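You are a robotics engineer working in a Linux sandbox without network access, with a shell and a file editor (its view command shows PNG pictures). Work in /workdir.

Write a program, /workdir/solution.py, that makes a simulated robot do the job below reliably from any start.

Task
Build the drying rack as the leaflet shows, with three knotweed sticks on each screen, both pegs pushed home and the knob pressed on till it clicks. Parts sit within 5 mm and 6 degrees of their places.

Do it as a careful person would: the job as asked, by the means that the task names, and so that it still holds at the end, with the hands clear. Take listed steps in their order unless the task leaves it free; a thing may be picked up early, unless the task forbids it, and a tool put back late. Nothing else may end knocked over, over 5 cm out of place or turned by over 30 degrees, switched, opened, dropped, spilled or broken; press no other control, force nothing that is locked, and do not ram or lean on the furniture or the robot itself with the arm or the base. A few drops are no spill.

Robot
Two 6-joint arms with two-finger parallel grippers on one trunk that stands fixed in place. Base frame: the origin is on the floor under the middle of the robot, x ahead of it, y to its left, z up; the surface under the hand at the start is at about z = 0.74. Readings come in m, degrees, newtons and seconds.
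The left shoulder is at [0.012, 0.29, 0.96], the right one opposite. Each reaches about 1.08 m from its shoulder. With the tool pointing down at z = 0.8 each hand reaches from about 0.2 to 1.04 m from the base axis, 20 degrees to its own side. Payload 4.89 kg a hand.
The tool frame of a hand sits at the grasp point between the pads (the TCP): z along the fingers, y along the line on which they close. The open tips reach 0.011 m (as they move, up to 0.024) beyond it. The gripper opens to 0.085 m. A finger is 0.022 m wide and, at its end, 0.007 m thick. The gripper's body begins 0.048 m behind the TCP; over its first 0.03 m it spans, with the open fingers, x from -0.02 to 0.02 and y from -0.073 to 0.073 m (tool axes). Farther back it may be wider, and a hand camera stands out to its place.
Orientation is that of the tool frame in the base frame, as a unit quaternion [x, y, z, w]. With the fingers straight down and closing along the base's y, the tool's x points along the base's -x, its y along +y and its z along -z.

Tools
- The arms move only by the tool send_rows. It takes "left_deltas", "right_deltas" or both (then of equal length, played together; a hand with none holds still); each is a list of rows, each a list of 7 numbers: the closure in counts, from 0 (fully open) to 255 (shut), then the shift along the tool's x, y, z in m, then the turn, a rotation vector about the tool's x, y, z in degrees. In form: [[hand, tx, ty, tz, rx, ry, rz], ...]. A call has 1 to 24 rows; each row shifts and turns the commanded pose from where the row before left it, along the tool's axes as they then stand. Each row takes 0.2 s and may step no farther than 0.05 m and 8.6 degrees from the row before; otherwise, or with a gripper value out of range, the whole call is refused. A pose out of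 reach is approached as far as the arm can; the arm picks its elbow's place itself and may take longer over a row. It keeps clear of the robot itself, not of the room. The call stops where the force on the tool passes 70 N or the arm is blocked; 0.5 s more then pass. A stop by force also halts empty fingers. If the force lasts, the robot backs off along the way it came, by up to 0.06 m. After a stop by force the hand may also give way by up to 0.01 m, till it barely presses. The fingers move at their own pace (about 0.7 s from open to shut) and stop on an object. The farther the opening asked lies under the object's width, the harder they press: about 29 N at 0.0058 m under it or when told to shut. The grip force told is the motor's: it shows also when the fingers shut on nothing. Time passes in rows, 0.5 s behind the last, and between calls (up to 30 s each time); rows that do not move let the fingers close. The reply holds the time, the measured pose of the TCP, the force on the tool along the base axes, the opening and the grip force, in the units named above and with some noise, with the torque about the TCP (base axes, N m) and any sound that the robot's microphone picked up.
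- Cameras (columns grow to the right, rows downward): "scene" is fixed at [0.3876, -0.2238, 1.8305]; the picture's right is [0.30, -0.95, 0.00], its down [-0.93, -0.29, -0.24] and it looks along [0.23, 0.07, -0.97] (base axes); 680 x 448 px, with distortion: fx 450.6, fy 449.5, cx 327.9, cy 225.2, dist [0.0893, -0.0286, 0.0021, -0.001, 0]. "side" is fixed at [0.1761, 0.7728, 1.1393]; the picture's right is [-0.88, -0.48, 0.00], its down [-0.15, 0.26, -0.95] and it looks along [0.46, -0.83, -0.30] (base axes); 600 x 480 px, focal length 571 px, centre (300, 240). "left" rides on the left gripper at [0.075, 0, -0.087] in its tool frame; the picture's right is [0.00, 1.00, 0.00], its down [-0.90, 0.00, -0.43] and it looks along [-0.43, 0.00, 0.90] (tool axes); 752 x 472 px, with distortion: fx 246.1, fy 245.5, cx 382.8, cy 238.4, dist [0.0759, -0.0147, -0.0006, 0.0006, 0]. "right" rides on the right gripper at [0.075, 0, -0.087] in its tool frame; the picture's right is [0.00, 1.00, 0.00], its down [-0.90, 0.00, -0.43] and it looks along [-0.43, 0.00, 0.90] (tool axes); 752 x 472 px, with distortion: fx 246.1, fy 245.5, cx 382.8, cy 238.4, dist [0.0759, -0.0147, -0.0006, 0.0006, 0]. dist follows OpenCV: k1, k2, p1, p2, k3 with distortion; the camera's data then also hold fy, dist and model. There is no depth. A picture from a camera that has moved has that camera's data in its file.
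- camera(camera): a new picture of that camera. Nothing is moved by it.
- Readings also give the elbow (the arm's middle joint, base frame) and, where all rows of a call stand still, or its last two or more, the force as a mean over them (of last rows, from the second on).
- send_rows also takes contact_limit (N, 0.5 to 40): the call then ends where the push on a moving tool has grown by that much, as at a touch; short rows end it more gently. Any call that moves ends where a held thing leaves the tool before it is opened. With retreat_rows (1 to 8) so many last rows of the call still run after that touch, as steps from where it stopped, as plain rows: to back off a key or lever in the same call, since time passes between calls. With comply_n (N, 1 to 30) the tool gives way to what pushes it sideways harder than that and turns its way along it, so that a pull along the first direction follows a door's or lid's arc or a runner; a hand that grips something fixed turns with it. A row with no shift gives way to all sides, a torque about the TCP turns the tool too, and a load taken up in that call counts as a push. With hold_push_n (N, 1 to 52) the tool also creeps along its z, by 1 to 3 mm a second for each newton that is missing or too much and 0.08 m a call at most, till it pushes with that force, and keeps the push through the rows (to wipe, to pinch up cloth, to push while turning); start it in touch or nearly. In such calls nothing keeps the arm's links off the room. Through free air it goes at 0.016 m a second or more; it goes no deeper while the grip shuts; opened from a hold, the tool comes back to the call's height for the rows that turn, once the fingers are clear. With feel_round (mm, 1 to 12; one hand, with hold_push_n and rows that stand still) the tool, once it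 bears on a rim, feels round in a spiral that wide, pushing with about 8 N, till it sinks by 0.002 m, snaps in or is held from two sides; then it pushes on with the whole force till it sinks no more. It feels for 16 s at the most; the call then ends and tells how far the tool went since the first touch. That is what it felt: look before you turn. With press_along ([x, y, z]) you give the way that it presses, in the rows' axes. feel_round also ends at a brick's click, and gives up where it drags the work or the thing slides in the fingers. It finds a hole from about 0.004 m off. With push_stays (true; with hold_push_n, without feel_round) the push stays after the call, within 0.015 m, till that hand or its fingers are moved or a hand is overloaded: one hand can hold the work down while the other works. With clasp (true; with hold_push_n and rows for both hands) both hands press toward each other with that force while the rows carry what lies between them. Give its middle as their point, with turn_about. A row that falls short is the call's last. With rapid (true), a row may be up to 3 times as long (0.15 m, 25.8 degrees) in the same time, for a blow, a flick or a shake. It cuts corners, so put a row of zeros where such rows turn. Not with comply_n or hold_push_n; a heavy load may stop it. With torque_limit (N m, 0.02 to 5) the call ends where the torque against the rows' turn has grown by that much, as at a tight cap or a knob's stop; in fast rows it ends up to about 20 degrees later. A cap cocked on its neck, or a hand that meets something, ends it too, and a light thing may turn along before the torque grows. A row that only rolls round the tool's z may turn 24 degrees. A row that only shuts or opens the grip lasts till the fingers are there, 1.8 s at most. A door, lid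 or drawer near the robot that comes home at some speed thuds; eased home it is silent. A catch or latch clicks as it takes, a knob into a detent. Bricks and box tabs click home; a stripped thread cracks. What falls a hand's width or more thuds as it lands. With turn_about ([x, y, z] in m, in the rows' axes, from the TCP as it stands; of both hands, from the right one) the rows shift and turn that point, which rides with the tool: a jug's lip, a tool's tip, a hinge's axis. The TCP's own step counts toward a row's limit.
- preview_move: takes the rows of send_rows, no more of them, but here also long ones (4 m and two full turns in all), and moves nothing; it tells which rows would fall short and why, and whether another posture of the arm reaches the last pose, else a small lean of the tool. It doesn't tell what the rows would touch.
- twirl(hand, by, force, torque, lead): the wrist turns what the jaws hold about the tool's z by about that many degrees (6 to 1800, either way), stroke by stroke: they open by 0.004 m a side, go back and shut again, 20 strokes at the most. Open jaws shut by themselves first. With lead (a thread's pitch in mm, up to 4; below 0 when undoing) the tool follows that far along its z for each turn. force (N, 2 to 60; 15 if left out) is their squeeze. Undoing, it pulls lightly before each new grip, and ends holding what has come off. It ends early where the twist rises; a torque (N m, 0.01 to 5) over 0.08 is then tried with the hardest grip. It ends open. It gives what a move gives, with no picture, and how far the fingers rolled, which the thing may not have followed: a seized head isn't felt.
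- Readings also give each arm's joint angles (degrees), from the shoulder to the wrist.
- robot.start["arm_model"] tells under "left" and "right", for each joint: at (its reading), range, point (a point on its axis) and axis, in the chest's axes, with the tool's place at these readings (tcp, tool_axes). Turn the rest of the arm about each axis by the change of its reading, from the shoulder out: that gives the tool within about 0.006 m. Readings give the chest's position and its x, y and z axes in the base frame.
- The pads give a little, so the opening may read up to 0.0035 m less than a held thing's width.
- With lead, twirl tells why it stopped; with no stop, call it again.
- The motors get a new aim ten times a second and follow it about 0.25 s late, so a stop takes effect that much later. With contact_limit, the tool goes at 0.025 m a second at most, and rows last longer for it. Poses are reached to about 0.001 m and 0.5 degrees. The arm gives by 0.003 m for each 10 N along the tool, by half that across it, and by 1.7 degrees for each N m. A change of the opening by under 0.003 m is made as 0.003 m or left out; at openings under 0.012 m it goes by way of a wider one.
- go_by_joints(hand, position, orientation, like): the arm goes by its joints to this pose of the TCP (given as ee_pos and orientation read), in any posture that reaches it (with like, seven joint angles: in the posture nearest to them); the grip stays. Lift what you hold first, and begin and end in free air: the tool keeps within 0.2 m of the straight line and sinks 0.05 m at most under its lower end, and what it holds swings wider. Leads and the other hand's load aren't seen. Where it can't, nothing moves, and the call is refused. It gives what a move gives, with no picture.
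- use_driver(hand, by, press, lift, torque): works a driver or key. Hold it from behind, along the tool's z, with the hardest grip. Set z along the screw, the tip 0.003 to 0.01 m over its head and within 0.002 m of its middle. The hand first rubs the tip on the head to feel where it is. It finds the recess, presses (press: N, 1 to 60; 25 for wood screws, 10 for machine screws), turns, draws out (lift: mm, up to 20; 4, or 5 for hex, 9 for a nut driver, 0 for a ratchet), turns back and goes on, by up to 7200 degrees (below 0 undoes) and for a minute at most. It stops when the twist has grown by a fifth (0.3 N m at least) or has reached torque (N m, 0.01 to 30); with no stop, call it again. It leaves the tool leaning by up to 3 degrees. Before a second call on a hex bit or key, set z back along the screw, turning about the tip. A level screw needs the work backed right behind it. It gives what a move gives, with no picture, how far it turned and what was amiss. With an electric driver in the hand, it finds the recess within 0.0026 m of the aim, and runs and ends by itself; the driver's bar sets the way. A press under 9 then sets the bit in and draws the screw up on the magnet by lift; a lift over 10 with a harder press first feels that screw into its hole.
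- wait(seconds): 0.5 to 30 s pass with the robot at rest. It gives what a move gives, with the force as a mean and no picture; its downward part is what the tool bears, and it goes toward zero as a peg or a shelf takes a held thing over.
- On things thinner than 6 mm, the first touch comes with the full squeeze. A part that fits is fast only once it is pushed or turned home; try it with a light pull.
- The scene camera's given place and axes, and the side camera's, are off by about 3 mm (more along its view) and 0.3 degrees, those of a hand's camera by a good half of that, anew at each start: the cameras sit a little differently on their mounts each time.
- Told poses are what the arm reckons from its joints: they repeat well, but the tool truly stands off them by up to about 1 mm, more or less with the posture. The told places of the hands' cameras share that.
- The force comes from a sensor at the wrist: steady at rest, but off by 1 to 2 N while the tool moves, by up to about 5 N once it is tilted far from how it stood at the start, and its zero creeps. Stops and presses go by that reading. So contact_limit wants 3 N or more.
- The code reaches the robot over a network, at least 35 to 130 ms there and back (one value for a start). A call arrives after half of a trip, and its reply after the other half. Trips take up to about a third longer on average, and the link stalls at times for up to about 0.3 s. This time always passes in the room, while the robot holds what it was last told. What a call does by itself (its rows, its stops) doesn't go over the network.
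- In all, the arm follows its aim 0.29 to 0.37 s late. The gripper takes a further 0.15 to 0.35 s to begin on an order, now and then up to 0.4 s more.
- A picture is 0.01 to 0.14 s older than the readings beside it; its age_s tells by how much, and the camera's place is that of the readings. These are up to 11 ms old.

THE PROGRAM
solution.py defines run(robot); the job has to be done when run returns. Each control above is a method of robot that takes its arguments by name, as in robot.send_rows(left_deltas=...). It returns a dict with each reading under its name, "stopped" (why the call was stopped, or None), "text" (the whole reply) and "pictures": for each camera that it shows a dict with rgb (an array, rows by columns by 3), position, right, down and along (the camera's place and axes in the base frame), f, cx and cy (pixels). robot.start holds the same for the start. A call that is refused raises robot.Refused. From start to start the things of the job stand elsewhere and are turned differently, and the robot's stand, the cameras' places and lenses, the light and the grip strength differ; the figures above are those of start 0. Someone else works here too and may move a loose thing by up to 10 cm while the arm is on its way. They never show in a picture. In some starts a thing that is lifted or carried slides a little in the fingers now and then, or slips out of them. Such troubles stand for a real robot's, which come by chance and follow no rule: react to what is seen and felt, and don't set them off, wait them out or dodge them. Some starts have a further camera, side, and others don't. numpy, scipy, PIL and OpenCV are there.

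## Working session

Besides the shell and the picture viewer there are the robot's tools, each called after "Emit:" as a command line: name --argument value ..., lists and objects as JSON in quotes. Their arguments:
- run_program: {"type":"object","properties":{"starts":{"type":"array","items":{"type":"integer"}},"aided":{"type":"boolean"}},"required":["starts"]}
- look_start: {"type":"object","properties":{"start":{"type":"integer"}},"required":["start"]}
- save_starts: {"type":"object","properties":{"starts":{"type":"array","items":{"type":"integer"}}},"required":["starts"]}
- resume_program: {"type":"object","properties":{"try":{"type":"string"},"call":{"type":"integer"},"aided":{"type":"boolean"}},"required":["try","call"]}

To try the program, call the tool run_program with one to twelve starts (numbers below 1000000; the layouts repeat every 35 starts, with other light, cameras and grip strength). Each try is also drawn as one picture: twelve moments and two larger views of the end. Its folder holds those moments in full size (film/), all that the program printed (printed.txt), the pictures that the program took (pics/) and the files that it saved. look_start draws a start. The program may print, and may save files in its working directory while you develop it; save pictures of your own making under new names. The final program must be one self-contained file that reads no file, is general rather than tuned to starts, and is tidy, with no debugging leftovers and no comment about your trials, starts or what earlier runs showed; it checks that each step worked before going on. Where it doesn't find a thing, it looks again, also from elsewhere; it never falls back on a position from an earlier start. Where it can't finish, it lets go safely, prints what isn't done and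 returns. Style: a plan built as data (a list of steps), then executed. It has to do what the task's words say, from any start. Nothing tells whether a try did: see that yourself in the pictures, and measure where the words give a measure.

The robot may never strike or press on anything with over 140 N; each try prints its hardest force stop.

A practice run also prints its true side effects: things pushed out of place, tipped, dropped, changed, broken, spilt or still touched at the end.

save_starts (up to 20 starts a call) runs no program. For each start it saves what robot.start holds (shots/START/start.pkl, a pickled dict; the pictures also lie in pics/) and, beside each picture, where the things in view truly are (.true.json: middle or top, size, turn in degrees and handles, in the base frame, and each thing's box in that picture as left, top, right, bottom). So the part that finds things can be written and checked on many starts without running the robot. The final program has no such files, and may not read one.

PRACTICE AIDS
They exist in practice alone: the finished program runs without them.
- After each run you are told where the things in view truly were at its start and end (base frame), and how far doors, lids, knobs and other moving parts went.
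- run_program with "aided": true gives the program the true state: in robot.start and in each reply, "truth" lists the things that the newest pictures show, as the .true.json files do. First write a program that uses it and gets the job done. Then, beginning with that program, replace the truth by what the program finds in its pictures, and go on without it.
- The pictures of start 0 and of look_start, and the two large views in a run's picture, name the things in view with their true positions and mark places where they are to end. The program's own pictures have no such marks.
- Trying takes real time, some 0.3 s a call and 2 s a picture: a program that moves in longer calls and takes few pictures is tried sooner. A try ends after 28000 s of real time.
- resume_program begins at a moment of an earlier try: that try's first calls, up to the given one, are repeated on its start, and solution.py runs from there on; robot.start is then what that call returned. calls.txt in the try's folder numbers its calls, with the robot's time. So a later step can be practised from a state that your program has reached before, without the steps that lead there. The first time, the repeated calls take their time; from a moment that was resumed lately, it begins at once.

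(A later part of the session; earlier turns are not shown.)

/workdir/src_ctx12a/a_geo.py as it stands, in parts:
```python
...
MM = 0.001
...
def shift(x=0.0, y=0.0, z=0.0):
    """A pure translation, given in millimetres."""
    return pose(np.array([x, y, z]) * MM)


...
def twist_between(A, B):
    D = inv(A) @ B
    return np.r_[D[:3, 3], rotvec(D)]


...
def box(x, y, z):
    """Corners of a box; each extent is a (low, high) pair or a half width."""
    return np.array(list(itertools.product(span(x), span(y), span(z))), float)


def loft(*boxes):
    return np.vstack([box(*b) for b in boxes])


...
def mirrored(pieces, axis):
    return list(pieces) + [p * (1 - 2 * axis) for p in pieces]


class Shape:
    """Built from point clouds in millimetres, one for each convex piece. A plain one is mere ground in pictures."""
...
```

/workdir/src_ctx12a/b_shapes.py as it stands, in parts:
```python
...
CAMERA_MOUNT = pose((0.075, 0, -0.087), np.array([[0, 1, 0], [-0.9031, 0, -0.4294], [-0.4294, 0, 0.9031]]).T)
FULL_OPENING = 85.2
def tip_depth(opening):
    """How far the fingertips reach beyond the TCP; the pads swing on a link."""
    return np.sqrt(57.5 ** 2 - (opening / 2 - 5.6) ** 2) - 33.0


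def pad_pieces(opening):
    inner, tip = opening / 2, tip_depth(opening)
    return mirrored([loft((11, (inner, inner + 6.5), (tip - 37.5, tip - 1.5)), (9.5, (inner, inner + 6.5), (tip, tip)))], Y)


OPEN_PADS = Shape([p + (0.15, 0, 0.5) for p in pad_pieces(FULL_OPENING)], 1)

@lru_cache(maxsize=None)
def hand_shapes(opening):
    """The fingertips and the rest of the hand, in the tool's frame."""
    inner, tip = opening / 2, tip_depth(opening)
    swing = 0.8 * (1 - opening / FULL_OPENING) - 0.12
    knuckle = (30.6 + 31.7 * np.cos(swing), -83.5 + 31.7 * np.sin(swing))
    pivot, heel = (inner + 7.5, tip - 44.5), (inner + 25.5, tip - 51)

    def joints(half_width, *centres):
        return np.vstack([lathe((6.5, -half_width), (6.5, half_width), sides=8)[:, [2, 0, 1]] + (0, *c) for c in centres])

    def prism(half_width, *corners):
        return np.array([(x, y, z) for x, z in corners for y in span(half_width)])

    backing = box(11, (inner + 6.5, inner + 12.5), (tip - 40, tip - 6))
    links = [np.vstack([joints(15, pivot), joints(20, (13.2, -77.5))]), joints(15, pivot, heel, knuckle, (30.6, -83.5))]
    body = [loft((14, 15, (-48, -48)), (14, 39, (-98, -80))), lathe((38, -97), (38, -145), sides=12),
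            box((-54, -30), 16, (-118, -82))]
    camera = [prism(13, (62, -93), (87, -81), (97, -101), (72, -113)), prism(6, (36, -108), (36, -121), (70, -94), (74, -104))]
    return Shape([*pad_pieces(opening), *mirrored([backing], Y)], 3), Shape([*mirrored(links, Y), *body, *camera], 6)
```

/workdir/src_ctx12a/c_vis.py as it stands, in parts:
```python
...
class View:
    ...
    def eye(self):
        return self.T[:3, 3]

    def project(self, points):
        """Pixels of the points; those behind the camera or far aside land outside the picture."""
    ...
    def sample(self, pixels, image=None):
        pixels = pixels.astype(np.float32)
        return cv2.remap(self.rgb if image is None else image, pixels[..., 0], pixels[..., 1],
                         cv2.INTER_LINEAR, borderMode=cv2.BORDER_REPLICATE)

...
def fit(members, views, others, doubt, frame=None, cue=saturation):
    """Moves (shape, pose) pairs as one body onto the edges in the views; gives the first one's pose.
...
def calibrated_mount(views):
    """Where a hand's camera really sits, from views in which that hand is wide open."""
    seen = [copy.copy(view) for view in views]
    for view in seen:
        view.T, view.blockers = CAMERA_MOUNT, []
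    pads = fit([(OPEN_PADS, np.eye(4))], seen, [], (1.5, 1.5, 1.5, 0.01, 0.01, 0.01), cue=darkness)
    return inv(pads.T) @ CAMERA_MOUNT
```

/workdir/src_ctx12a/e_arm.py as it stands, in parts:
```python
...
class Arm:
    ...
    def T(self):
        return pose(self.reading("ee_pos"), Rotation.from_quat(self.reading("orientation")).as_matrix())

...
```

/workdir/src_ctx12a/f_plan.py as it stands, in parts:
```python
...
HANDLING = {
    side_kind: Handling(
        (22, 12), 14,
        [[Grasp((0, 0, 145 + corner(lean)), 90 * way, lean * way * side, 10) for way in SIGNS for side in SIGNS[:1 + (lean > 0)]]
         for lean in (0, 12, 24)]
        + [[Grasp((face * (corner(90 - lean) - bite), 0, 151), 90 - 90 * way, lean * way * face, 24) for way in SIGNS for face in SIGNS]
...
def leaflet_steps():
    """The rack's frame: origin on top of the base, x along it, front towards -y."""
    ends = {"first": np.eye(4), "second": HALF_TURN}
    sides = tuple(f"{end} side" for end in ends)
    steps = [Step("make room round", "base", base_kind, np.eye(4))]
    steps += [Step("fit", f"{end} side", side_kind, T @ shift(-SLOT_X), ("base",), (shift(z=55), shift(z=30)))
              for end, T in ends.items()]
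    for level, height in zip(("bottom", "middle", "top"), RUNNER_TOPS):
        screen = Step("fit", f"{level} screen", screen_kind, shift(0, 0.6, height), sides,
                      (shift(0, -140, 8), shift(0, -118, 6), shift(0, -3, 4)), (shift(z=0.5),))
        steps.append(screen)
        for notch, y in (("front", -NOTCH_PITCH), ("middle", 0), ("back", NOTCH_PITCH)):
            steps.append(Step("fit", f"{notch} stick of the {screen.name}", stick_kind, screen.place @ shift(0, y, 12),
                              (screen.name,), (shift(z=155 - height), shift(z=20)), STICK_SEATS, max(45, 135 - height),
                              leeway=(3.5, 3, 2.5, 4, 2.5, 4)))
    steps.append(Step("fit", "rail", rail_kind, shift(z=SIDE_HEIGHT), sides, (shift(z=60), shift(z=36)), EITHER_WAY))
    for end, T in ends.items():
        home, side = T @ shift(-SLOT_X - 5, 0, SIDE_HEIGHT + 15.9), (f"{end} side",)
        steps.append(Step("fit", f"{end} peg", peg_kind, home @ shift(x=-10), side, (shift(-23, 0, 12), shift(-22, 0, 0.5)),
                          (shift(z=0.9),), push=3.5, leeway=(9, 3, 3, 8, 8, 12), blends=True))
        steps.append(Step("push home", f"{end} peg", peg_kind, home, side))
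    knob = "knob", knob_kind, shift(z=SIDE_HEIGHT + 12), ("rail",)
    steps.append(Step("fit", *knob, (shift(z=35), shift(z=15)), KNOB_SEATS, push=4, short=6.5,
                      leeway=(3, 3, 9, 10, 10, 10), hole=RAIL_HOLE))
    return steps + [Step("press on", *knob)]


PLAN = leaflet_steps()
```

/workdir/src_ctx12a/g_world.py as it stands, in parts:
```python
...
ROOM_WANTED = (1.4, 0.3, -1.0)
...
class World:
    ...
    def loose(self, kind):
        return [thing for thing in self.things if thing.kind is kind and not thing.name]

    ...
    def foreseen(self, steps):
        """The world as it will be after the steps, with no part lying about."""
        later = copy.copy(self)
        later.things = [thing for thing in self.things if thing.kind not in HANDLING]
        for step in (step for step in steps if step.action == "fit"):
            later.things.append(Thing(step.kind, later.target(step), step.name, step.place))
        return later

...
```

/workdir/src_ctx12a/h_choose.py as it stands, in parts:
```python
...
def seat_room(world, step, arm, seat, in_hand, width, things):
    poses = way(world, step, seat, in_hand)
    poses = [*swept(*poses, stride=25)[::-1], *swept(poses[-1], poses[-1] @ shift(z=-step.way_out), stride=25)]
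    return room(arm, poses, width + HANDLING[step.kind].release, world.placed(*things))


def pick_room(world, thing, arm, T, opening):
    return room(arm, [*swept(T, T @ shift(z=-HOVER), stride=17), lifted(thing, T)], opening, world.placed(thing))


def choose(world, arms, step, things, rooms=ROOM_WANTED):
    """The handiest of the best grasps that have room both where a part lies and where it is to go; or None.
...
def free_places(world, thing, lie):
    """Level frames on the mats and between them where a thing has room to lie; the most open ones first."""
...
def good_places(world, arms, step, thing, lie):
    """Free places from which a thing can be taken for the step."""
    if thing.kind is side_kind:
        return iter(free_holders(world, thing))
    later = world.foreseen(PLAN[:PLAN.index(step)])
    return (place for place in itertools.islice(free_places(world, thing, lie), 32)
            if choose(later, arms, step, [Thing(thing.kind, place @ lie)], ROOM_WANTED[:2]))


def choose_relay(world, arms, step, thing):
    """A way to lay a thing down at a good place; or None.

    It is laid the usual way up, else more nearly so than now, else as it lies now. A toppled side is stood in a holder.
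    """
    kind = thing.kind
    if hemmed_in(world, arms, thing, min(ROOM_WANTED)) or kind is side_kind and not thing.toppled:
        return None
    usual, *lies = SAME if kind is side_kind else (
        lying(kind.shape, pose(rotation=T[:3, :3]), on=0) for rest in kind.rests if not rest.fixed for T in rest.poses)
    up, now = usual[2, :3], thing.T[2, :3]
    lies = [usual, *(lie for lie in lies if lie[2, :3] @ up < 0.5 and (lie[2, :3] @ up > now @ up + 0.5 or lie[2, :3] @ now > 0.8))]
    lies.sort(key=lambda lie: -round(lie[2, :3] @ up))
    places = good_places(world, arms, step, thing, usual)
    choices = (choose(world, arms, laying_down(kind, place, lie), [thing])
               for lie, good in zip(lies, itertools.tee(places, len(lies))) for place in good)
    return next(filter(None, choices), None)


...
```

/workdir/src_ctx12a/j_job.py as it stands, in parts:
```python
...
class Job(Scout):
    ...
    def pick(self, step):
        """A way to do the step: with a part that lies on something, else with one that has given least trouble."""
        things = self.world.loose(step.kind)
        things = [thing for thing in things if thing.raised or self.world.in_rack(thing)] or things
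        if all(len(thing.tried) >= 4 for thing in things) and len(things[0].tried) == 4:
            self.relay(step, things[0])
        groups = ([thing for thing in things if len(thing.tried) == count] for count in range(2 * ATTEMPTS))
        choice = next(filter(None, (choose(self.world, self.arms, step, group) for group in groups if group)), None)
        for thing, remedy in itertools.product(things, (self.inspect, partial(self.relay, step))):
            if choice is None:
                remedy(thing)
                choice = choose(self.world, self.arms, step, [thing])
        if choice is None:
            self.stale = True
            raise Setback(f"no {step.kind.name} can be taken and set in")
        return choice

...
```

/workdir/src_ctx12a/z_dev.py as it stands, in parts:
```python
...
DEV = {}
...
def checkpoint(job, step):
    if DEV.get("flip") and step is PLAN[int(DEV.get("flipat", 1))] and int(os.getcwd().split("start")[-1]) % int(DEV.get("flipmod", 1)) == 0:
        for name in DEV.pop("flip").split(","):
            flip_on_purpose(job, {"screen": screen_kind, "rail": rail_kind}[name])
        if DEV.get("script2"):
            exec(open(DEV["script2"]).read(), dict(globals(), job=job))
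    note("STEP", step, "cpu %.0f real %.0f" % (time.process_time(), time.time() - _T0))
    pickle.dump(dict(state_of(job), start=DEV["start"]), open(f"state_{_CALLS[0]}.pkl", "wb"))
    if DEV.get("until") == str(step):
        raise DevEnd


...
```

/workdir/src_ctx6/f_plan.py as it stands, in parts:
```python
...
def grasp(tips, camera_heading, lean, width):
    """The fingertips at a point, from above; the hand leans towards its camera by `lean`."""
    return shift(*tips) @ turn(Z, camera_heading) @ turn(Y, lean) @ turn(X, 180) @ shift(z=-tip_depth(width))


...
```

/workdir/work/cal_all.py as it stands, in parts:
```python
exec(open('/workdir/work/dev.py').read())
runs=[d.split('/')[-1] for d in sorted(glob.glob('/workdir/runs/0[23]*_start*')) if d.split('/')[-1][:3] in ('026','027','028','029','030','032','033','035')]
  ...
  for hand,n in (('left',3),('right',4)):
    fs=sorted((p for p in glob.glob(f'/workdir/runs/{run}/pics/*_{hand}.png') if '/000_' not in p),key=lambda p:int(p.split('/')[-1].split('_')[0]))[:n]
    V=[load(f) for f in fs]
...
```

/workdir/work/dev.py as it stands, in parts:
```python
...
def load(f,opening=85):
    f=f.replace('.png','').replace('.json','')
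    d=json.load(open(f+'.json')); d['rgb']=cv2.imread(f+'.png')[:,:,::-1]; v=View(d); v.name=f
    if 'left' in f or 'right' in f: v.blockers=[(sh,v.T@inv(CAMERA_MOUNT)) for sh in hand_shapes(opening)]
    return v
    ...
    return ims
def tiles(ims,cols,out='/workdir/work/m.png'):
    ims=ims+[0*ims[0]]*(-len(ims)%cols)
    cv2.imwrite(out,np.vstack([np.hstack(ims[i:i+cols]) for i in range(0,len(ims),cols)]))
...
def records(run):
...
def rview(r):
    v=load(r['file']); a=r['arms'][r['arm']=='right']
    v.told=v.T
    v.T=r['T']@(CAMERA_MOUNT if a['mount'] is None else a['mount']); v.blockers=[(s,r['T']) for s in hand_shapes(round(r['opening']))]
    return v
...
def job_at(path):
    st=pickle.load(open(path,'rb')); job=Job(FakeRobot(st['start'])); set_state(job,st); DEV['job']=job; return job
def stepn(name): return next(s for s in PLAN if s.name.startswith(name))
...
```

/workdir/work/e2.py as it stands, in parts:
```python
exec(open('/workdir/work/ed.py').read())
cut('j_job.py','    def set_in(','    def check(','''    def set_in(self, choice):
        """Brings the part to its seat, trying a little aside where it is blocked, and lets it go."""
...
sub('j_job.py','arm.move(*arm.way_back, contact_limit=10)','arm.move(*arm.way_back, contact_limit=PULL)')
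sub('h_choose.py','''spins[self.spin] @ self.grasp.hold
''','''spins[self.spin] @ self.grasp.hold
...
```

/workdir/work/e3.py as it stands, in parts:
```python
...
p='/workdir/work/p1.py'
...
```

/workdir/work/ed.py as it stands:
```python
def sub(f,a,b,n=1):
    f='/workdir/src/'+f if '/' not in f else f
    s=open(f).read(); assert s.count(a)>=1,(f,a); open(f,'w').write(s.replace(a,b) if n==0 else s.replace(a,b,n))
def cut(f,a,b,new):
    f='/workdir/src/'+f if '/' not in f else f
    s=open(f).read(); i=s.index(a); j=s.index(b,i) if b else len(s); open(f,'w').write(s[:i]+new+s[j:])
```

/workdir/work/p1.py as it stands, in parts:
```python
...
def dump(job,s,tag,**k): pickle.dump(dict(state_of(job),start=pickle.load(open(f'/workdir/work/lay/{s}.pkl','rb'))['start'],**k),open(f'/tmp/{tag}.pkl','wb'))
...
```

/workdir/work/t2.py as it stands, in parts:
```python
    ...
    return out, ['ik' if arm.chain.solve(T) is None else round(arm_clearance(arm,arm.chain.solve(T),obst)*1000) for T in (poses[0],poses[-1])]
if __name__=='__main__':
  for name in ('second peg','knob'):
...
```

```bash
cd /workdir; cat > work/cal2.py <<'E'
exec(open('/workdir/work/dev.py').read())
import re
def hand_views(run,hand):
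    fs=sorted((p for p in glob.glob(f'/workdir/runs/{run}/pics/*_{hand}.png') if '/000_' not in p),key=lambda p:int(p.split('/')[-1].split('_')[0]))[:3+(hand=='right')]
    V=[load(f) for f in fs]
    for v in V: v.T,v.blockers=CAMERA_MOUNT,[]
    return V
rows=[]
for l in open('/tmp/cal.txt'):
    m=re.match(r'(\S+) (\w) old \[(.*?)\] (\S+) new \[(.*?)\] (\S+) d(\S+)',l)
    rows.append((m[1],{'l':'left','r':'right'}[m[2]],np.array(m[3].split(),float),np.array(m[5].split(),float),float(m[7])))
if __name__=='__main__' and len(sys.argv)>1 and sys.argv[1]=='avg':
    inner,tip=FULL_OPENING/2,tip_depth(FULL_OPENING)
    ys,zs=np.arange(-6,16,.05),np.arange(5,-48,-.1)
    acc=[]
    for run,hand,old,new,d in [r for r in rows if r[4]<.2][:40]:
        for v in hand_views(run,hand):
            v.T=CAMERA_MOUNT@shift(*new)
            acc.append([v.sample(v.project(np.stack(np.broadcast_arrays(11.15,s*(inner+ys[None]),tip+.5+zs[:,None]),-1)*MM)).mean(-1) for s in (-1,1)])
    acc=np.array(acc); m=np.median(acc,0); sd=acc.std(0)
    im=np.hstack([*m,*(sd*3)]).clip(0,255).astype(np.uint8); im=cv2.cvtColor(im,cv2.COLOR_GRAY2BGR)
    for k in range(4):
        for y in range(-6,16,2): cv2.putText(im,str(y),(k*len(ys)+int((y+6)/.05)-4,12),0,.35,(0,0,255)); cv2.line(im,(k*len(ys)+int((y+6)/.05),14),(k*len(ys)+int((y+6)/.05),22),(0,0,255))
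    for z in range(0,-48,-5): cv2.putText(im,str(z),(0,int((5-z)/.1)+4),0,.35,(0,0,255))
    cv2.imwrite('/workdir/work/m.png',im)
    print(np.c_[ys[::10],m[:,300,::10].T].round(1).tolist()); print(np.c_[zs[::10],m[:,::10,int(10.3/.05)].T].round(0).tolist())
E
python work/cal2.py avg
```

```text
[[-6.0, 36.3, 50.1], [-5.5, 36.7, 49.5], [-5.0, 35.9, 48.8], [-4.5, 35.4, 49.3], [-4.0, 35.3, 48.8], [-3.5, 35.1, 48.8], [-3.0, 35.0, 49.0], [-2.5, 34.9, 49.0], [-2.0, 34.8, 48.5], [-1.5, 34.8, 48.8], [-1.0, 34.3, 48.4], [-0.5, 33.9, 47.8], [-0.0, 37.6, 42.7], [0.5, 41.1, 39.2], [1.0, 44.4, 43.0], [1.5, 75.7, 74.8], [2.0, 107.5, 107.3], [2.5, 111.6, 109.2], [3.0, 112.1, 108.8], [3.5, 111.3, 108.8], [4.0, 111.8, 108.8], [4.5, 112.5, 109.4], [5.0, 112.3, 109.1], [5.5, 113.8, 109.6], [6.0, 111.2, 108.6], [6.5, 87.2, 81.8], [7.0, 49.3, 41.9], [7.5, 41.8, 33.3], [8.0, 43.1, 33.6], [8.5, 43.6, 33.8], [9.0, 43.4, 33.9], [9.5, 44.9, 35.7], [10.0, 70.3, 59.0], [10.5, 122.7, 106.3], [11.0, 131.2, 115.7], [11.5, 132.2, 115.2], [12.0, 132.5, 113.8], [12.5, 129.7, 115.0], [13.0, 127.5, 115.2], [13.5, 125.3, 114.5], [14.0, 127.3, 114.8], [14.5, 127.3, 113.7], [15.0, 128.4, 113.5], [15.5, 128.9, 111.5]]
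[[5.0, 153.0, 130.0], [4.0, 153.0, 130.0], [3.0, 152.0, 129.0], [2.0, 151.0, 130.0], [1.0, 150.0, 129.0], [0.0, 150.0, 127.0], [-1.0, 150.0, 126.0], [-2.0, 148.0, 126.0], [-3.0, 142.0, 123.0], [-4.0, 120.0, 110.0], [-5.0, 111.0, 109.0], [-6.0, 113.0, 111.0], [-7.0, 113.0, 111.0], [-8.0, 111.0, 111.0], [-9.0, 112.0, 111.0], [-10.0, 112.0, 111.0], [-11.0, 111.0, 112.0], [-12.0, 113.0, 112.0], [-13.0, 113.0, 111.0], [-14.0, 114.0, 111.0], [-15.0, 113.0, 111.0], [-16.0, 112.0, 111.0], [-17.0, 113.0, 109.0], [-18.0, 111.0, 110.0], [-19.0, 112.0, 110.0], [-20.0, 111.0, 110.0], [-21.0, 113.0, 109.0], [-22.0, 111.0, 109.0], [-23.0, 112.0, 109.0], [-24.0, 112.0, 109.0], [-25.0, 112.0, 109.0], [-26.0, 112.0, 109.0], [-27.0, 112.0, 109.0], [-28.0, 112.0, 109.0], [-29.0, 111.0, 108.0], [-30.0, 111.0, 109.0], [-31.0, 111.0, 109.0], [-32.0, 110.0, 108.0], [-33.0, 110.0, 107.0], [-34.0, 109.0, 108.0], [-35.0, 110.0, 107.0], [-36.0, 109.0, 106.0], [-37.0, 108.0, 105.0], [-38.0, 62.0, 70.0], [-39.0, 43.0, 54.0], [-40.0, 40.0, 40.0], [-41.0, 39.0, 38.0], [-42.0, 36.0, 37.0], [-43.0, 34.0, 37.0], [-44.0, 34.0, 37.0], [-45.0, 36.0, 37.0], [-46.0, 39.0, 37.0], [-47.0, 40.0, 38.0]]
```

View /workdir/work/m.png

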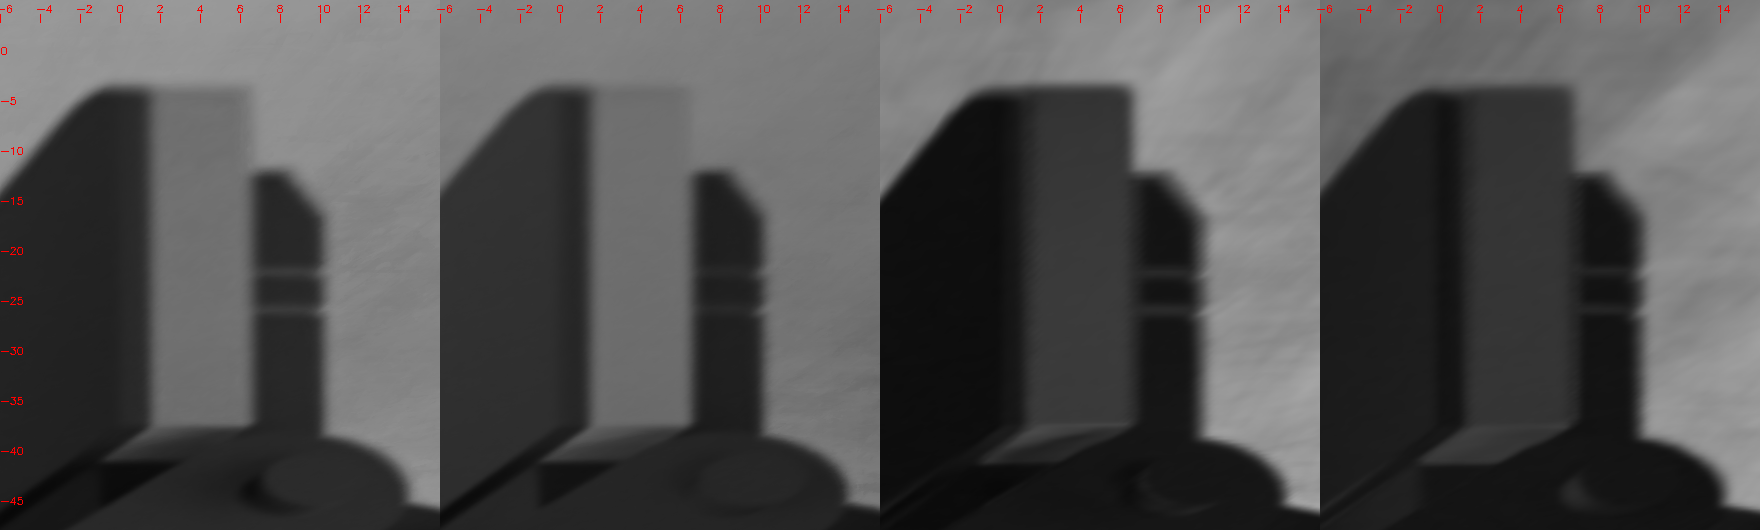

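```bash
cd /workdir; cat > work/cal3.py <<'E'
part=int(__import__('sys').argv[1])
exec(open('/workdir/work/cal2.py').read())
inner,tip=FULL_OPENING/2,tip_depth(FULL_OPENING)
STRIPES=Shape(mirrored([box((11.05,11.15),(inner+1.5,inner+6.55),(tip-37.1,tip-3.2))],Y),1)
tw=lambda T:(twist_between(CAMERA_MOUNT,inv(T)@CAMERA_MOUNT)*1000)[:3]
out=[]
for run,hand,old,new,d in rows[part::2]:
    V=hand_views(run,hand)
    a=fit([(STRIPES,np.eye(4))],V,[],(2,2,2,.01,.01,.01),cue=brightness)
    b=fit([(OPEN_PADS,a.T)],V,[],(.3,.3,.3,.01,.01,.01),cue=darkness)
    singles=[tw(fit([(STRIPES,np.eye(4))],[v],[],(2,2,2,.01,.01,.01),cue=brightness).T) for v in V]
    out.append((run,hand,new,tw(a.T),tw(b.T),a.edges,b.edges,np.linalg.norm(np.array(singles)-tw(a.T),axis=1).max(),d))
pickle.dump(out,open(f'/tmp/cal3_{part}.pkl','wb'))
E
cat > work/cal4.py <<'E'
import pickle,numpy as np
np.set_printoptions(precision=2,suppress=True)
R=sum((pickle.load(open(f'/tmp/cal3_{p}.pkl','rb')) for p in (0,1)),[])
for k,n in ((3,'stripes'),(4,'polished')):
    D=np.array([r[k]-r[2] for r in R]); print(n,np.median(D,0),1.48*np.median(np.abs(D-np.median(D,0)),0),np.abs(D).max(0))
print('edges',np.percentile([r[5] for r in R],[0,5,50,100]),'singles',np.percentile([r[7] for r in R],[50,90,97,100]))
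print('spread',np.array([r[4] for r in R]).mean(0),np.array([r[4] for r in R]).std(0))
for r in R:
    if np.linalg.norm(r[4]-r[2])>.35 or np.linalg.norm(r[3]-r[2])>.8 or r[7]>1: print(*r[:5],np.round(r[5:],2))
E
export OMP_NUM_THREADS=1 OPENBLAS_NUM_THREADS=1; (timeout 400 python work/cal3.py 0 & timeout 400 python work/cal3.py 1; wait); python work/cal4.py
```

```text
stripes [-0.    0.07 -0.01] [0.04 0.07 0.14] [0.12 1.53 3.37]
polished [-0.   -0.01  0.  ] [0.04 0.05 0.05] [0.07 1.18 2.85]
edges [0.63 0.71 0.74 0.8 ] singles [0.04 0.11 3.33 3.8 ]
spread [-0.14 -0.16 -0.07] [0.95 0.92 1.9 ]
026_start121 left [0.  1.1 1.9] [-0.04  0.32 -0.91] [ 0.    0.27 -0.78] [0.73 0.46 0.04 2.8 ]
027_start143 left [ 1.9 -2.1  3.2] [ 1.92 -0.64  0.11] [ 1.91 -0.92  0.72] [0.63 0.31 3.47 0.  ]
027_start149 left [-0.9  2.2  1.3] [-0.93  1.41 -1.46] [-0.95  1.35 -1.44] [0.76 0.47 0.02 2.9 ]
027_start155 left [0.1 1.3 1.1] [ 0.14  0.48 -1.67] [ 0.15  0.48 -1.57] [0.74 0.44 0.06 1.6 ]
028_start199 left [-0.  -0.4  1.2] [-0.04 -0.37  1.26] [-0.05 -0.43  1.24] [0.74 0.49 3.48 0.  ]
029_start210 left [-0.4  2.5  1.7] [-0.44  1.76 -1.04] [-0.41  1.75 -0.95] [0.72 0.42 0.05 1.6 ]
029_start212 left [-0.1  1.   0.4] [-0.17  0.21 -2.5 ] [-0.12  0.19 -2.32] [0.71 0.45 0.04 1.6 ]
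029_start226 left [-1.   1.  -2.6] [-1.01 -0.53  0.77] [-1.    0.11 -0.58] [0.68 0.43 3.72 0.  ]
032_start410 left [ 0.3 -1.9  0.7] [ 0.33 -1.78  0.8 ] [ 0.34 -1.9   0.76] [0.72 0.5  1.55 0.  ]
027_start145 left [0.6 0.5 0.4] [ 0.68 -0.33 -2.42] [ 0.65 -0.37 -2.36] [0.73 0.45 0.04 2.9 ]
027_start152 left [ 0.4 -0.5  0. ] [ 0.42 -1.34 -2.79] [ 0.42 -1.34 -2.67] [0.71 0.43 0.06 1.6 ]
027_start158 left [-0.4  1.   0.3] [-0.41  0.2  -2.47] [-0.42  0.18 -2.29] [0.69 0.42 0.11 2.7 ]
030_start309 left [0.4 0.6 2. ] [ 0.34 -0.23 -0.77] [ 0.36 -0.27 -0.67] [0.71 0.45 0.04 2.8 ]
030_start311 left [-0.1  1.5  1. ] [-0.19  0.71 -1.88] [-0.09  0.64 -1.66] [0.73 0.41 0.09 1.6 ]
033_start417 left [0.4 0.2 1.5] [ 0.46 -0.58 -1.29] [ 0.44 -0.58 -1.19] [0.72 0.43 0.06 2.7 ]
035_start505 left [ 1.3  0.1 -1.3] [ 1.27 -0.79 -4.16] [ 1.31 -0.81 -4.07] [0.74 0.45 0.06 2.9 ]
026_start121 right [0.6 1.4 2. ] [ 0.61  0.62 -0.74] [ 0.66  0.57 -0.58] [0.73 0.42 0.06 1.7 ]
027_start143 right [0.4 0.2 0.9] [ 0.4  -0.67 -1.86] [ 0.39 -0.7  -1.81] [0.74 0.47 0.1  2.9 ]
027_start147 right [0.8 1.  1.3] [ 0.78  0.13 -1.46] [ 0.8   0.1  -1.42] [0.74 0.46 0.06 2.9 ]
027_start149 right [-0.2  0.7 -2.4] [-0.25 -0.19 -5.27] [-0.26 -0.22 -5.25] [0.76 0.44 0.05 1.7 ]
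027_start151 right [-1.   2.1  2.2] [-1.03  1.34 -0.49] [-1.06  1.36 -0.41] [0.72 0.42 0.05 1.7 ]
028_start194 right [-0.5  0.6 -0.5] [-0.51 -0.24 -3.34] [-0.49 -0.27 -3.2 ] [0.73 0.42 0.09 2.8 ]
028_start197 right [-0.7 -0.6  1.8] [-0.74 -1.46 -0.95] [-0.74 -1.49 -0.95] [0.75 0.47 0.04 2.9 ]
028_start207 right [ 0.9 -1.5  3.3] [ 0.94 -1.42  3.37] [ 0.91 -1.54  3.31] [0.74 0.48 2.91 0.  ]
030_start302 right [-1.5 -0.9  0.8] [-1.54 -1.75 -2.  ] [-1.56 -1.77 -1.89] [0.73 0.44 0.05 2.2 ]
030_start306 right [-0.2  1.3  0.7] [-0.18  0.48 -2.15] [-0.17  0.46 -2.09] [0.74 0.45 0.07 2.9 ]
030_start310 right [ 0.9 -0.4 -1.2] [ 0.96 -1.22 -4.13] [ 0.93 -1.27 -4.02] [0.74 0.43 0.05 3.  ]
032_start408 right [-0.7 -1.   0.1] [-0.66 -2.36  3.22] [-0.66 -1.82  1.99] [0.68 0.44 3.56 0.  ]
032_start410 right [-1.4  1.4  2.7] [-1.52  0.61  0.04] [-1.47  0.59  0.16] [0.71 0.43 0.04 1.7 ]
035_start502 right [0.3 1.8 1.1] [ 0.31  0.96 -1.65] [ 0.3   0.95 -1.66] [0.75 0.44 0.03 2.9 ]
035_start504 right [0.7 0.7 0.8] [ 0.67 -0.16 -2.07] [ 0.68 -0.21 -1.98] [0.75 0.45 0.05 2.9 ]
035_start510 right [-0.1  0.8  1. ] [-0.09  0.03 -1.84] [-0.11 -0.   -1.6 ] [0.7  0.43 0.02 1.5 ]
026_start154 right [1.  0.5 1.2] [ 0.96 -0.39 -1.59] [ 0.99 -0.41 -1.54] [0.75 0.45 0.12 2.8 ]
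027_start145 right [-0.4  0.4  3. ] [-0.37 -0.44  0.27] [-0.38 -0.46  0.4 ] [0.73 0.43 0.1  2.7 ]
028_start196 right [1.2 0.1 0.9] [ 1.25 -0.76 -1.79] [ 1.24 -0.7  -1.77] [0.71 0.43 0.08 2.7 ]
028_start201 right [ 0.7 -0.9  3.1] [ 0.7  -0.83  3.15] [ 0.68 -0.94  3.06] [0.75 0.53 2.91 0.  ]
029_start211 right [-2.3  1.   0.6] [-2.34  0.13 -2.17] [-2.33  0.1  -2.14] [0.72 0.45 0.05 2.8 ]
029_start215 right [-0.8  2.3  2.1] [-0.82  1.48 -0.65] [-0.82  1.46 -0.55] [0.74 0.44 0.05 1.7 ]
029_start222 right [-0.2  2.  -4. ] [-0.21  2.03 -4.06] [-0.17  1.99 -4.01] [0.75 0.46 3.8  0.  ]
030_start301 right [ 0.5  1.1 -0.6] [ 0.49  0.25 -3.54] [ 0.48  0.21 -3.43] [0.73 0.45 0.04 2.9 ]
030_start307 right [-2.4  0.9 -1.2] [-2.45 -0.62  2.05] [-2.43 -0.    0.73] [0.67 0.4  3.69 0.  ]
032_start403 right [0.7 0.3 1.5] [ 0.71 -0.55 -1.27] [ 0.71 -0.6  -1.21] [0.72 0.46 0.05 2.9 ]
032_start405 right [ 0.4 -1.1  2.8] [ 0.41 -1.    2.86] [ 0.39 -1.14  2.8 ] [0.74 0.54 1.4  0.  ]
033_start419 right [ 0.   0.9 -1.5] [-0.01  0.05 -4.35] [-0.   -0.   -4.27] [0.74 0.45 0.04 2.7 ]
033_start423 right [ 1.8 -0.2  0.9] [ 1.85 -1.06 -1.97] [ 1.85 -1.09 -1.84] [0.74 0.45 0.06 2.8 ]
035_start501 right [-0.3  0.5  0.6] [-0.24 -0.3  -2.34] [-0.26 -0.38 -2.23] [0.74 0.44 0.06 1.6 ]
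```

```bash
cd /workdir; cat > work/cal5.py <<'E'
part=int(__import__('sys').argv[1])
exec(open('/workdir/work/cal2.py').read())
inner,tip=FULL_OPENING/2,tip_depth(FULL_OPENING)
STRIPES=Shape(mirrored([box((11.05,11.15),(inner+1.5,inner+6.55),(tip-37.1,tip-3.2))],Y),1)
tw=lambda T:(twist_between(CAMERA_MOUNT,inv(T)@CAMERA_MOUNT)*1000)[:3]
out=[]
for run,hand,old,new,d in rows[part::2]:
    V=hand_views(run,hand); C=[]
    for z in (-4.5,-1.5,1.5,4.5):
        a=fit([(STRIPES,shift(z=z))],V,[],(2.5,2,.8,.01,.01,.01),np.eye(4),cue=brightness)
        b=fit([(OPEN_PADS,a.T)],V,[],(.3,.3,.3,.01,.01,.01),cue=darkness)
        C.append((tw(a.T),tw(b.T),a.edges,b.edges))
    out.append((run,hand,old,C))
pickle.dump(out,open(f'/tmp/cal5_{part}.pkl','wb'))
E
cat > work/cal6.py <<'E'
import pickle,numpy as np
np.set_printoptions(precision=2,suppress=True)
R=sum((pickle.load(open(f'/tmp/cal5_{p}.pkl','rb')) for p in (0,1)),[])
for name,key in (('stripes',lambda c:c[2]),('sum',lambda c:c[2]+c[3])):
    M=[];B=[]
    for run,hand,old,C in R:
        b=max(C,key=key); riv=[key(c) for c in C if np.linalg.norm(c[0]-b[0])>1]
        M.append((key(b)-max(riv,default=0),run,hand)); B.append(b)
    print(name,[(round(m,3),r[4:],h[0]) for m,r,h in sorted(M)[:6]],np.median([m[0] for m in M]))
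    print(' polish moves',np.percentile([np.linalg.norm(b[0]-b[1]) for b in B],[50,90,100]),'edges',np.percentile([b[2] for b in B],[0,5,50]), 'std',np.std([b[0] for b in B],0),np.mean([b[0] for b in B],0))
print([(r[0][4:],r[1][0],round(float(np.linalg.norm(r[2]-b[0])),1)) for r,b in zip(R,B) if np.linalg.norm(r[2]-b[0])>.6])
E
export OMP_NUM_THREADS=1 OPENBLAS_NUM_THREADS=1; (timeout 400 python work/cal5.py 0 & timeout 400 python work/cal5.py 1; wait); python work/cal6.py
```

```text
stripes [(0.031, 'start171', 'l'), (0.038, 'start511', 'l'), (0.055, 'start408', 'l'), (0.056, 'start158', 'l'), (0.06, 'start199', 'r'), (0.06, 'start196', 'r')] 0.07746360727270563
 polish moves [0.1  0.17 0.31] edges [0.69 0.71 0.74] std [0.96 0.93 1.96] [-0.14 -0.09 -0.1 ]
sum [(0.032, 'start171', 'l'), (0.04, 'start511', 'l'), (0.045, 'start210', 'l'), (0.048, 'start510', 'r'), (0.062, 'start145', 'r'), (0.064, 'start226', 'r')] 0.14473601660061075
 polish moves [0.1  0.17 0.31] edges [0.69 0.71 0.74] std [0.96 0.93 1.96] [-0.14 -0.09 -0.1 ]
[('start155', 'l', 1.8), ('start210', 'l', 1.8), ('start212', 'l', 1.8), ('start418', 'l', 5.9), ('start152', 'l', 1.9), ('start173', 'l', 2.2), ('start301', 'l', 2.2), ('start311', 'l', 1.9), ('start501', 'l', 6.0), ('start509', 'l', 6.0), ('start121', 'r', 1.7), ('start149', 'r', 1.9), ('start151', 'r', 1.7), ('start302', 'r', 1.0), ('start410', 'r', 1.7), ('start510', 'r', 1.8), ('start215', 'r', 1.7), ('start501', 'r', 1.8)]
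```

```bash
cd /workdir; cat > /tmp/e4.py <<'E'
exec(open('/workdir/work/ed.py').read())
cut('b_shapes.py','def pad_pieces(opening):','@lru_cache(maxsize=None)\ndef hand_shapes','''# The light stripe that each pad of the open hand shows to the camera, between dark rubber and dark backing.
PAD_STRIPES = Shape(mirrored([box((0, 0.1), (1.5, 6.55), (-37.1, -3.2)) + (11.05, FULL_OPENING / 2, tip_depth(FULL_OPENING))], Y), 1)


''')
sub('b_shapes.py','''    backing = box(11,''','''    pad = loft((11, (inner, inner + 6.5), (tip - 37.5, tip - 1.5)), (9.5, (inner, inner + 6.5), (tip, tip)))
    backing = box(11,''')
sub('b_shapes.py','Shape([*pad_pieces(opening), *mirrored([backing], Y)], 3)','Shape(mirrored([pad, backing], Y), 3)')
cut('c_vis.py','    pads = fit([(OPEN_PADS',None,'''    fits = (fit([(PAD_STRIPES, shift(z=z))], seen, [], (2.5, 2, 0.8, 0.01, 0.01, 0.01), np.eye(4), brightness)
            for z in (-4.5, -1.5, 1.5, 4.5))
    stripes = max(fits, key=lambda result: result.edges)
    note("mount", (stripes.T[:3, 3] * 1000).round(1), round(stripes.edges, 2))  # dev
    return inv(stripes.T) @ CAMERA_MOUNT
''')
cut('h_choose.py','''    later = world.foreseen(PLAN[:PLAN.index(step)])
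    return (place''','''def choose_relay''','''    later, handling, wanted = world.foreseen(PLAN[:PLAN.index(step)]), HANDLING[thing.kind], ROOM_WANTED[1]

    @lru_cache(maxsize=None)
    def can_set(arm, grasp):
        return any(seat_room(later, step, arm, seat, inv(grasp.hold), grasp.width, ()) >= wanted for seat in step.seats)

    def can_take(place, arm, grasp):
        return any(pick_room(later, thing, arm, place @ lie @ spin @ grasp.hold, grasp.width + slack) >= wanted
                   for spin in handling.spins for slack in handling.slack)

    ways = list(itertools.product(arms, itertools.chain(*handling.grasps)))
    return (place for place in itertools.islice(free_places(world, thing, lie), 32)
            if any(can_set(arm, grasp) and can_take(place, arm, grasp) for arm, grasp in ways))


''')
sub('j_job.py','itertools.product(things, (self.inspect','itertools.product(things[:3], (self.inspect')
sub('f_plan.py','''shift(0, -3, 4)), (shift(z=0.5),))''','''shift(0, -3, 4)), (shift(z=0.5),), short=7)''')
sub('z_dev.py','''    if DEV.get("until") == str(step):''','''    if DEV.get("until") == str(step) or time.time() - _T0 > 3000:''')
E
python /tmp/e4.py; grep -n "pad_pieces\|OPEN_PADS" src/*.py; cat > work/t509.py <<'E'
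exec(open('/workdir/work/dev.py').read())
def note(*a): print(*a)
for run,h in (('035_start509','left'),('035_start501','left'),('027_start171','left')):
    calibrated_mount([rview(r) for c,r in records(run).items() if r['arm']==h and r['opening']>84 and c<30])
job=job_at('/workdir/runs/035_start509/state_831.pkl'); w=job.world; step=stepn('back stick of the bottom')
t=time.time(); print(choose(w,job.arms,step,w.loose(stick_kind)),time.time()-t)
t=time.time(); print(choose(w,job.arms,step,w.loose(stick_kind)[:1]),time.time()-t)
t=time.time(); print(choose_relay(w,job.arms,step,w.loose(stick_kind)[0]),time.time()-t)
E
cd /tmp; python /workdir/work/t509.py; cd /workdir; grep -l "rack search" runs/0{26,27,28,30,35}*/log.txt; W=150 work/both.sh p1.py 6 14 20 25
```

```text
mount [ 3.   1.  -1.4] 0.77
mount [ 2.3  1.2 -4. ] 0.74
mount [ 1.2 -0.5 -1. ] 0.73
None 29.729026794433594
None 8.755603790283203
None 4.6636810302734375
runs/030_start308/log.txt
runs/035_start501/log.txt
runs/035_start509/log.txt
6 | r0 r0 r0 r0 r0~ r0 l0 r0 r0 r0 r0 r0 r0 r0 r0 l0 <relay peg 0s[774.8, 312.1, 749.0] r[0.01, 0.02, -0.03] l6 > l4 l3 42s
14 <relay stick 0s[675.9, 171.4, 749.0] r[0.14, 0.12, 0.78] r0 > | r1 r0 r0 r0 r0~ r0 l0 l0 l0 l0 l2 l0 l0 l0 r0 l0 l16 l0 42s
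20 | r0 r0 r0 r0 r0~ r0 r0 r0 r0 r0 r0 r0~ r0 r0~ r0 l0 r0 <relay knob 4s[733.8, 245.4, 749.0] r[-0.18, -0.18, -179.54] l7 > l3 50s
25 <relay screen 0s[734.2, 80.4, 749.0] r[-0.0, 0.15, -0.03] l0 > | r0 r0 l0 l0 l0~ r0 l2 r0 r0 r0 l3 r0 r0 r2 r0 r2 l0 l4 41s
```

```bash
cd /workdir && cat work/build.py && ls runs | tail -5 && python work/build.py final && wc solution.py && grep -n -i -E "note\(|DEV|checkpoint|log_|pickle|open\(|# dev" solution.py | head -20
```

```text
import sys,glob,json,re
final='final' in sys.argv
out=''
for f in sorted(glob.glob('/workdir/src/*.py')):
    if final and 'z_dev' in f: continue
    s=open(f).read()
    if final: s=''.join(l for l in s.splitlines(True) if not l.rstrip().endswith('# dev'))
    out+=s
compile(out,'solution.py','exec')
open('/workdir/solution.py','w').write(out)
json.dump(dict(a.split('=',1) for a in sys.argv[1:] if '=' in a),open('/workdir/work/dev.json','w'))
print('built',len(out.splitlines()),'lines', 'final' if final else 'dev')
035_start507
035_start508
035_start509
035_start510
035_start511
built 2276 lines final
  2276  13405 109364 solution.py
```

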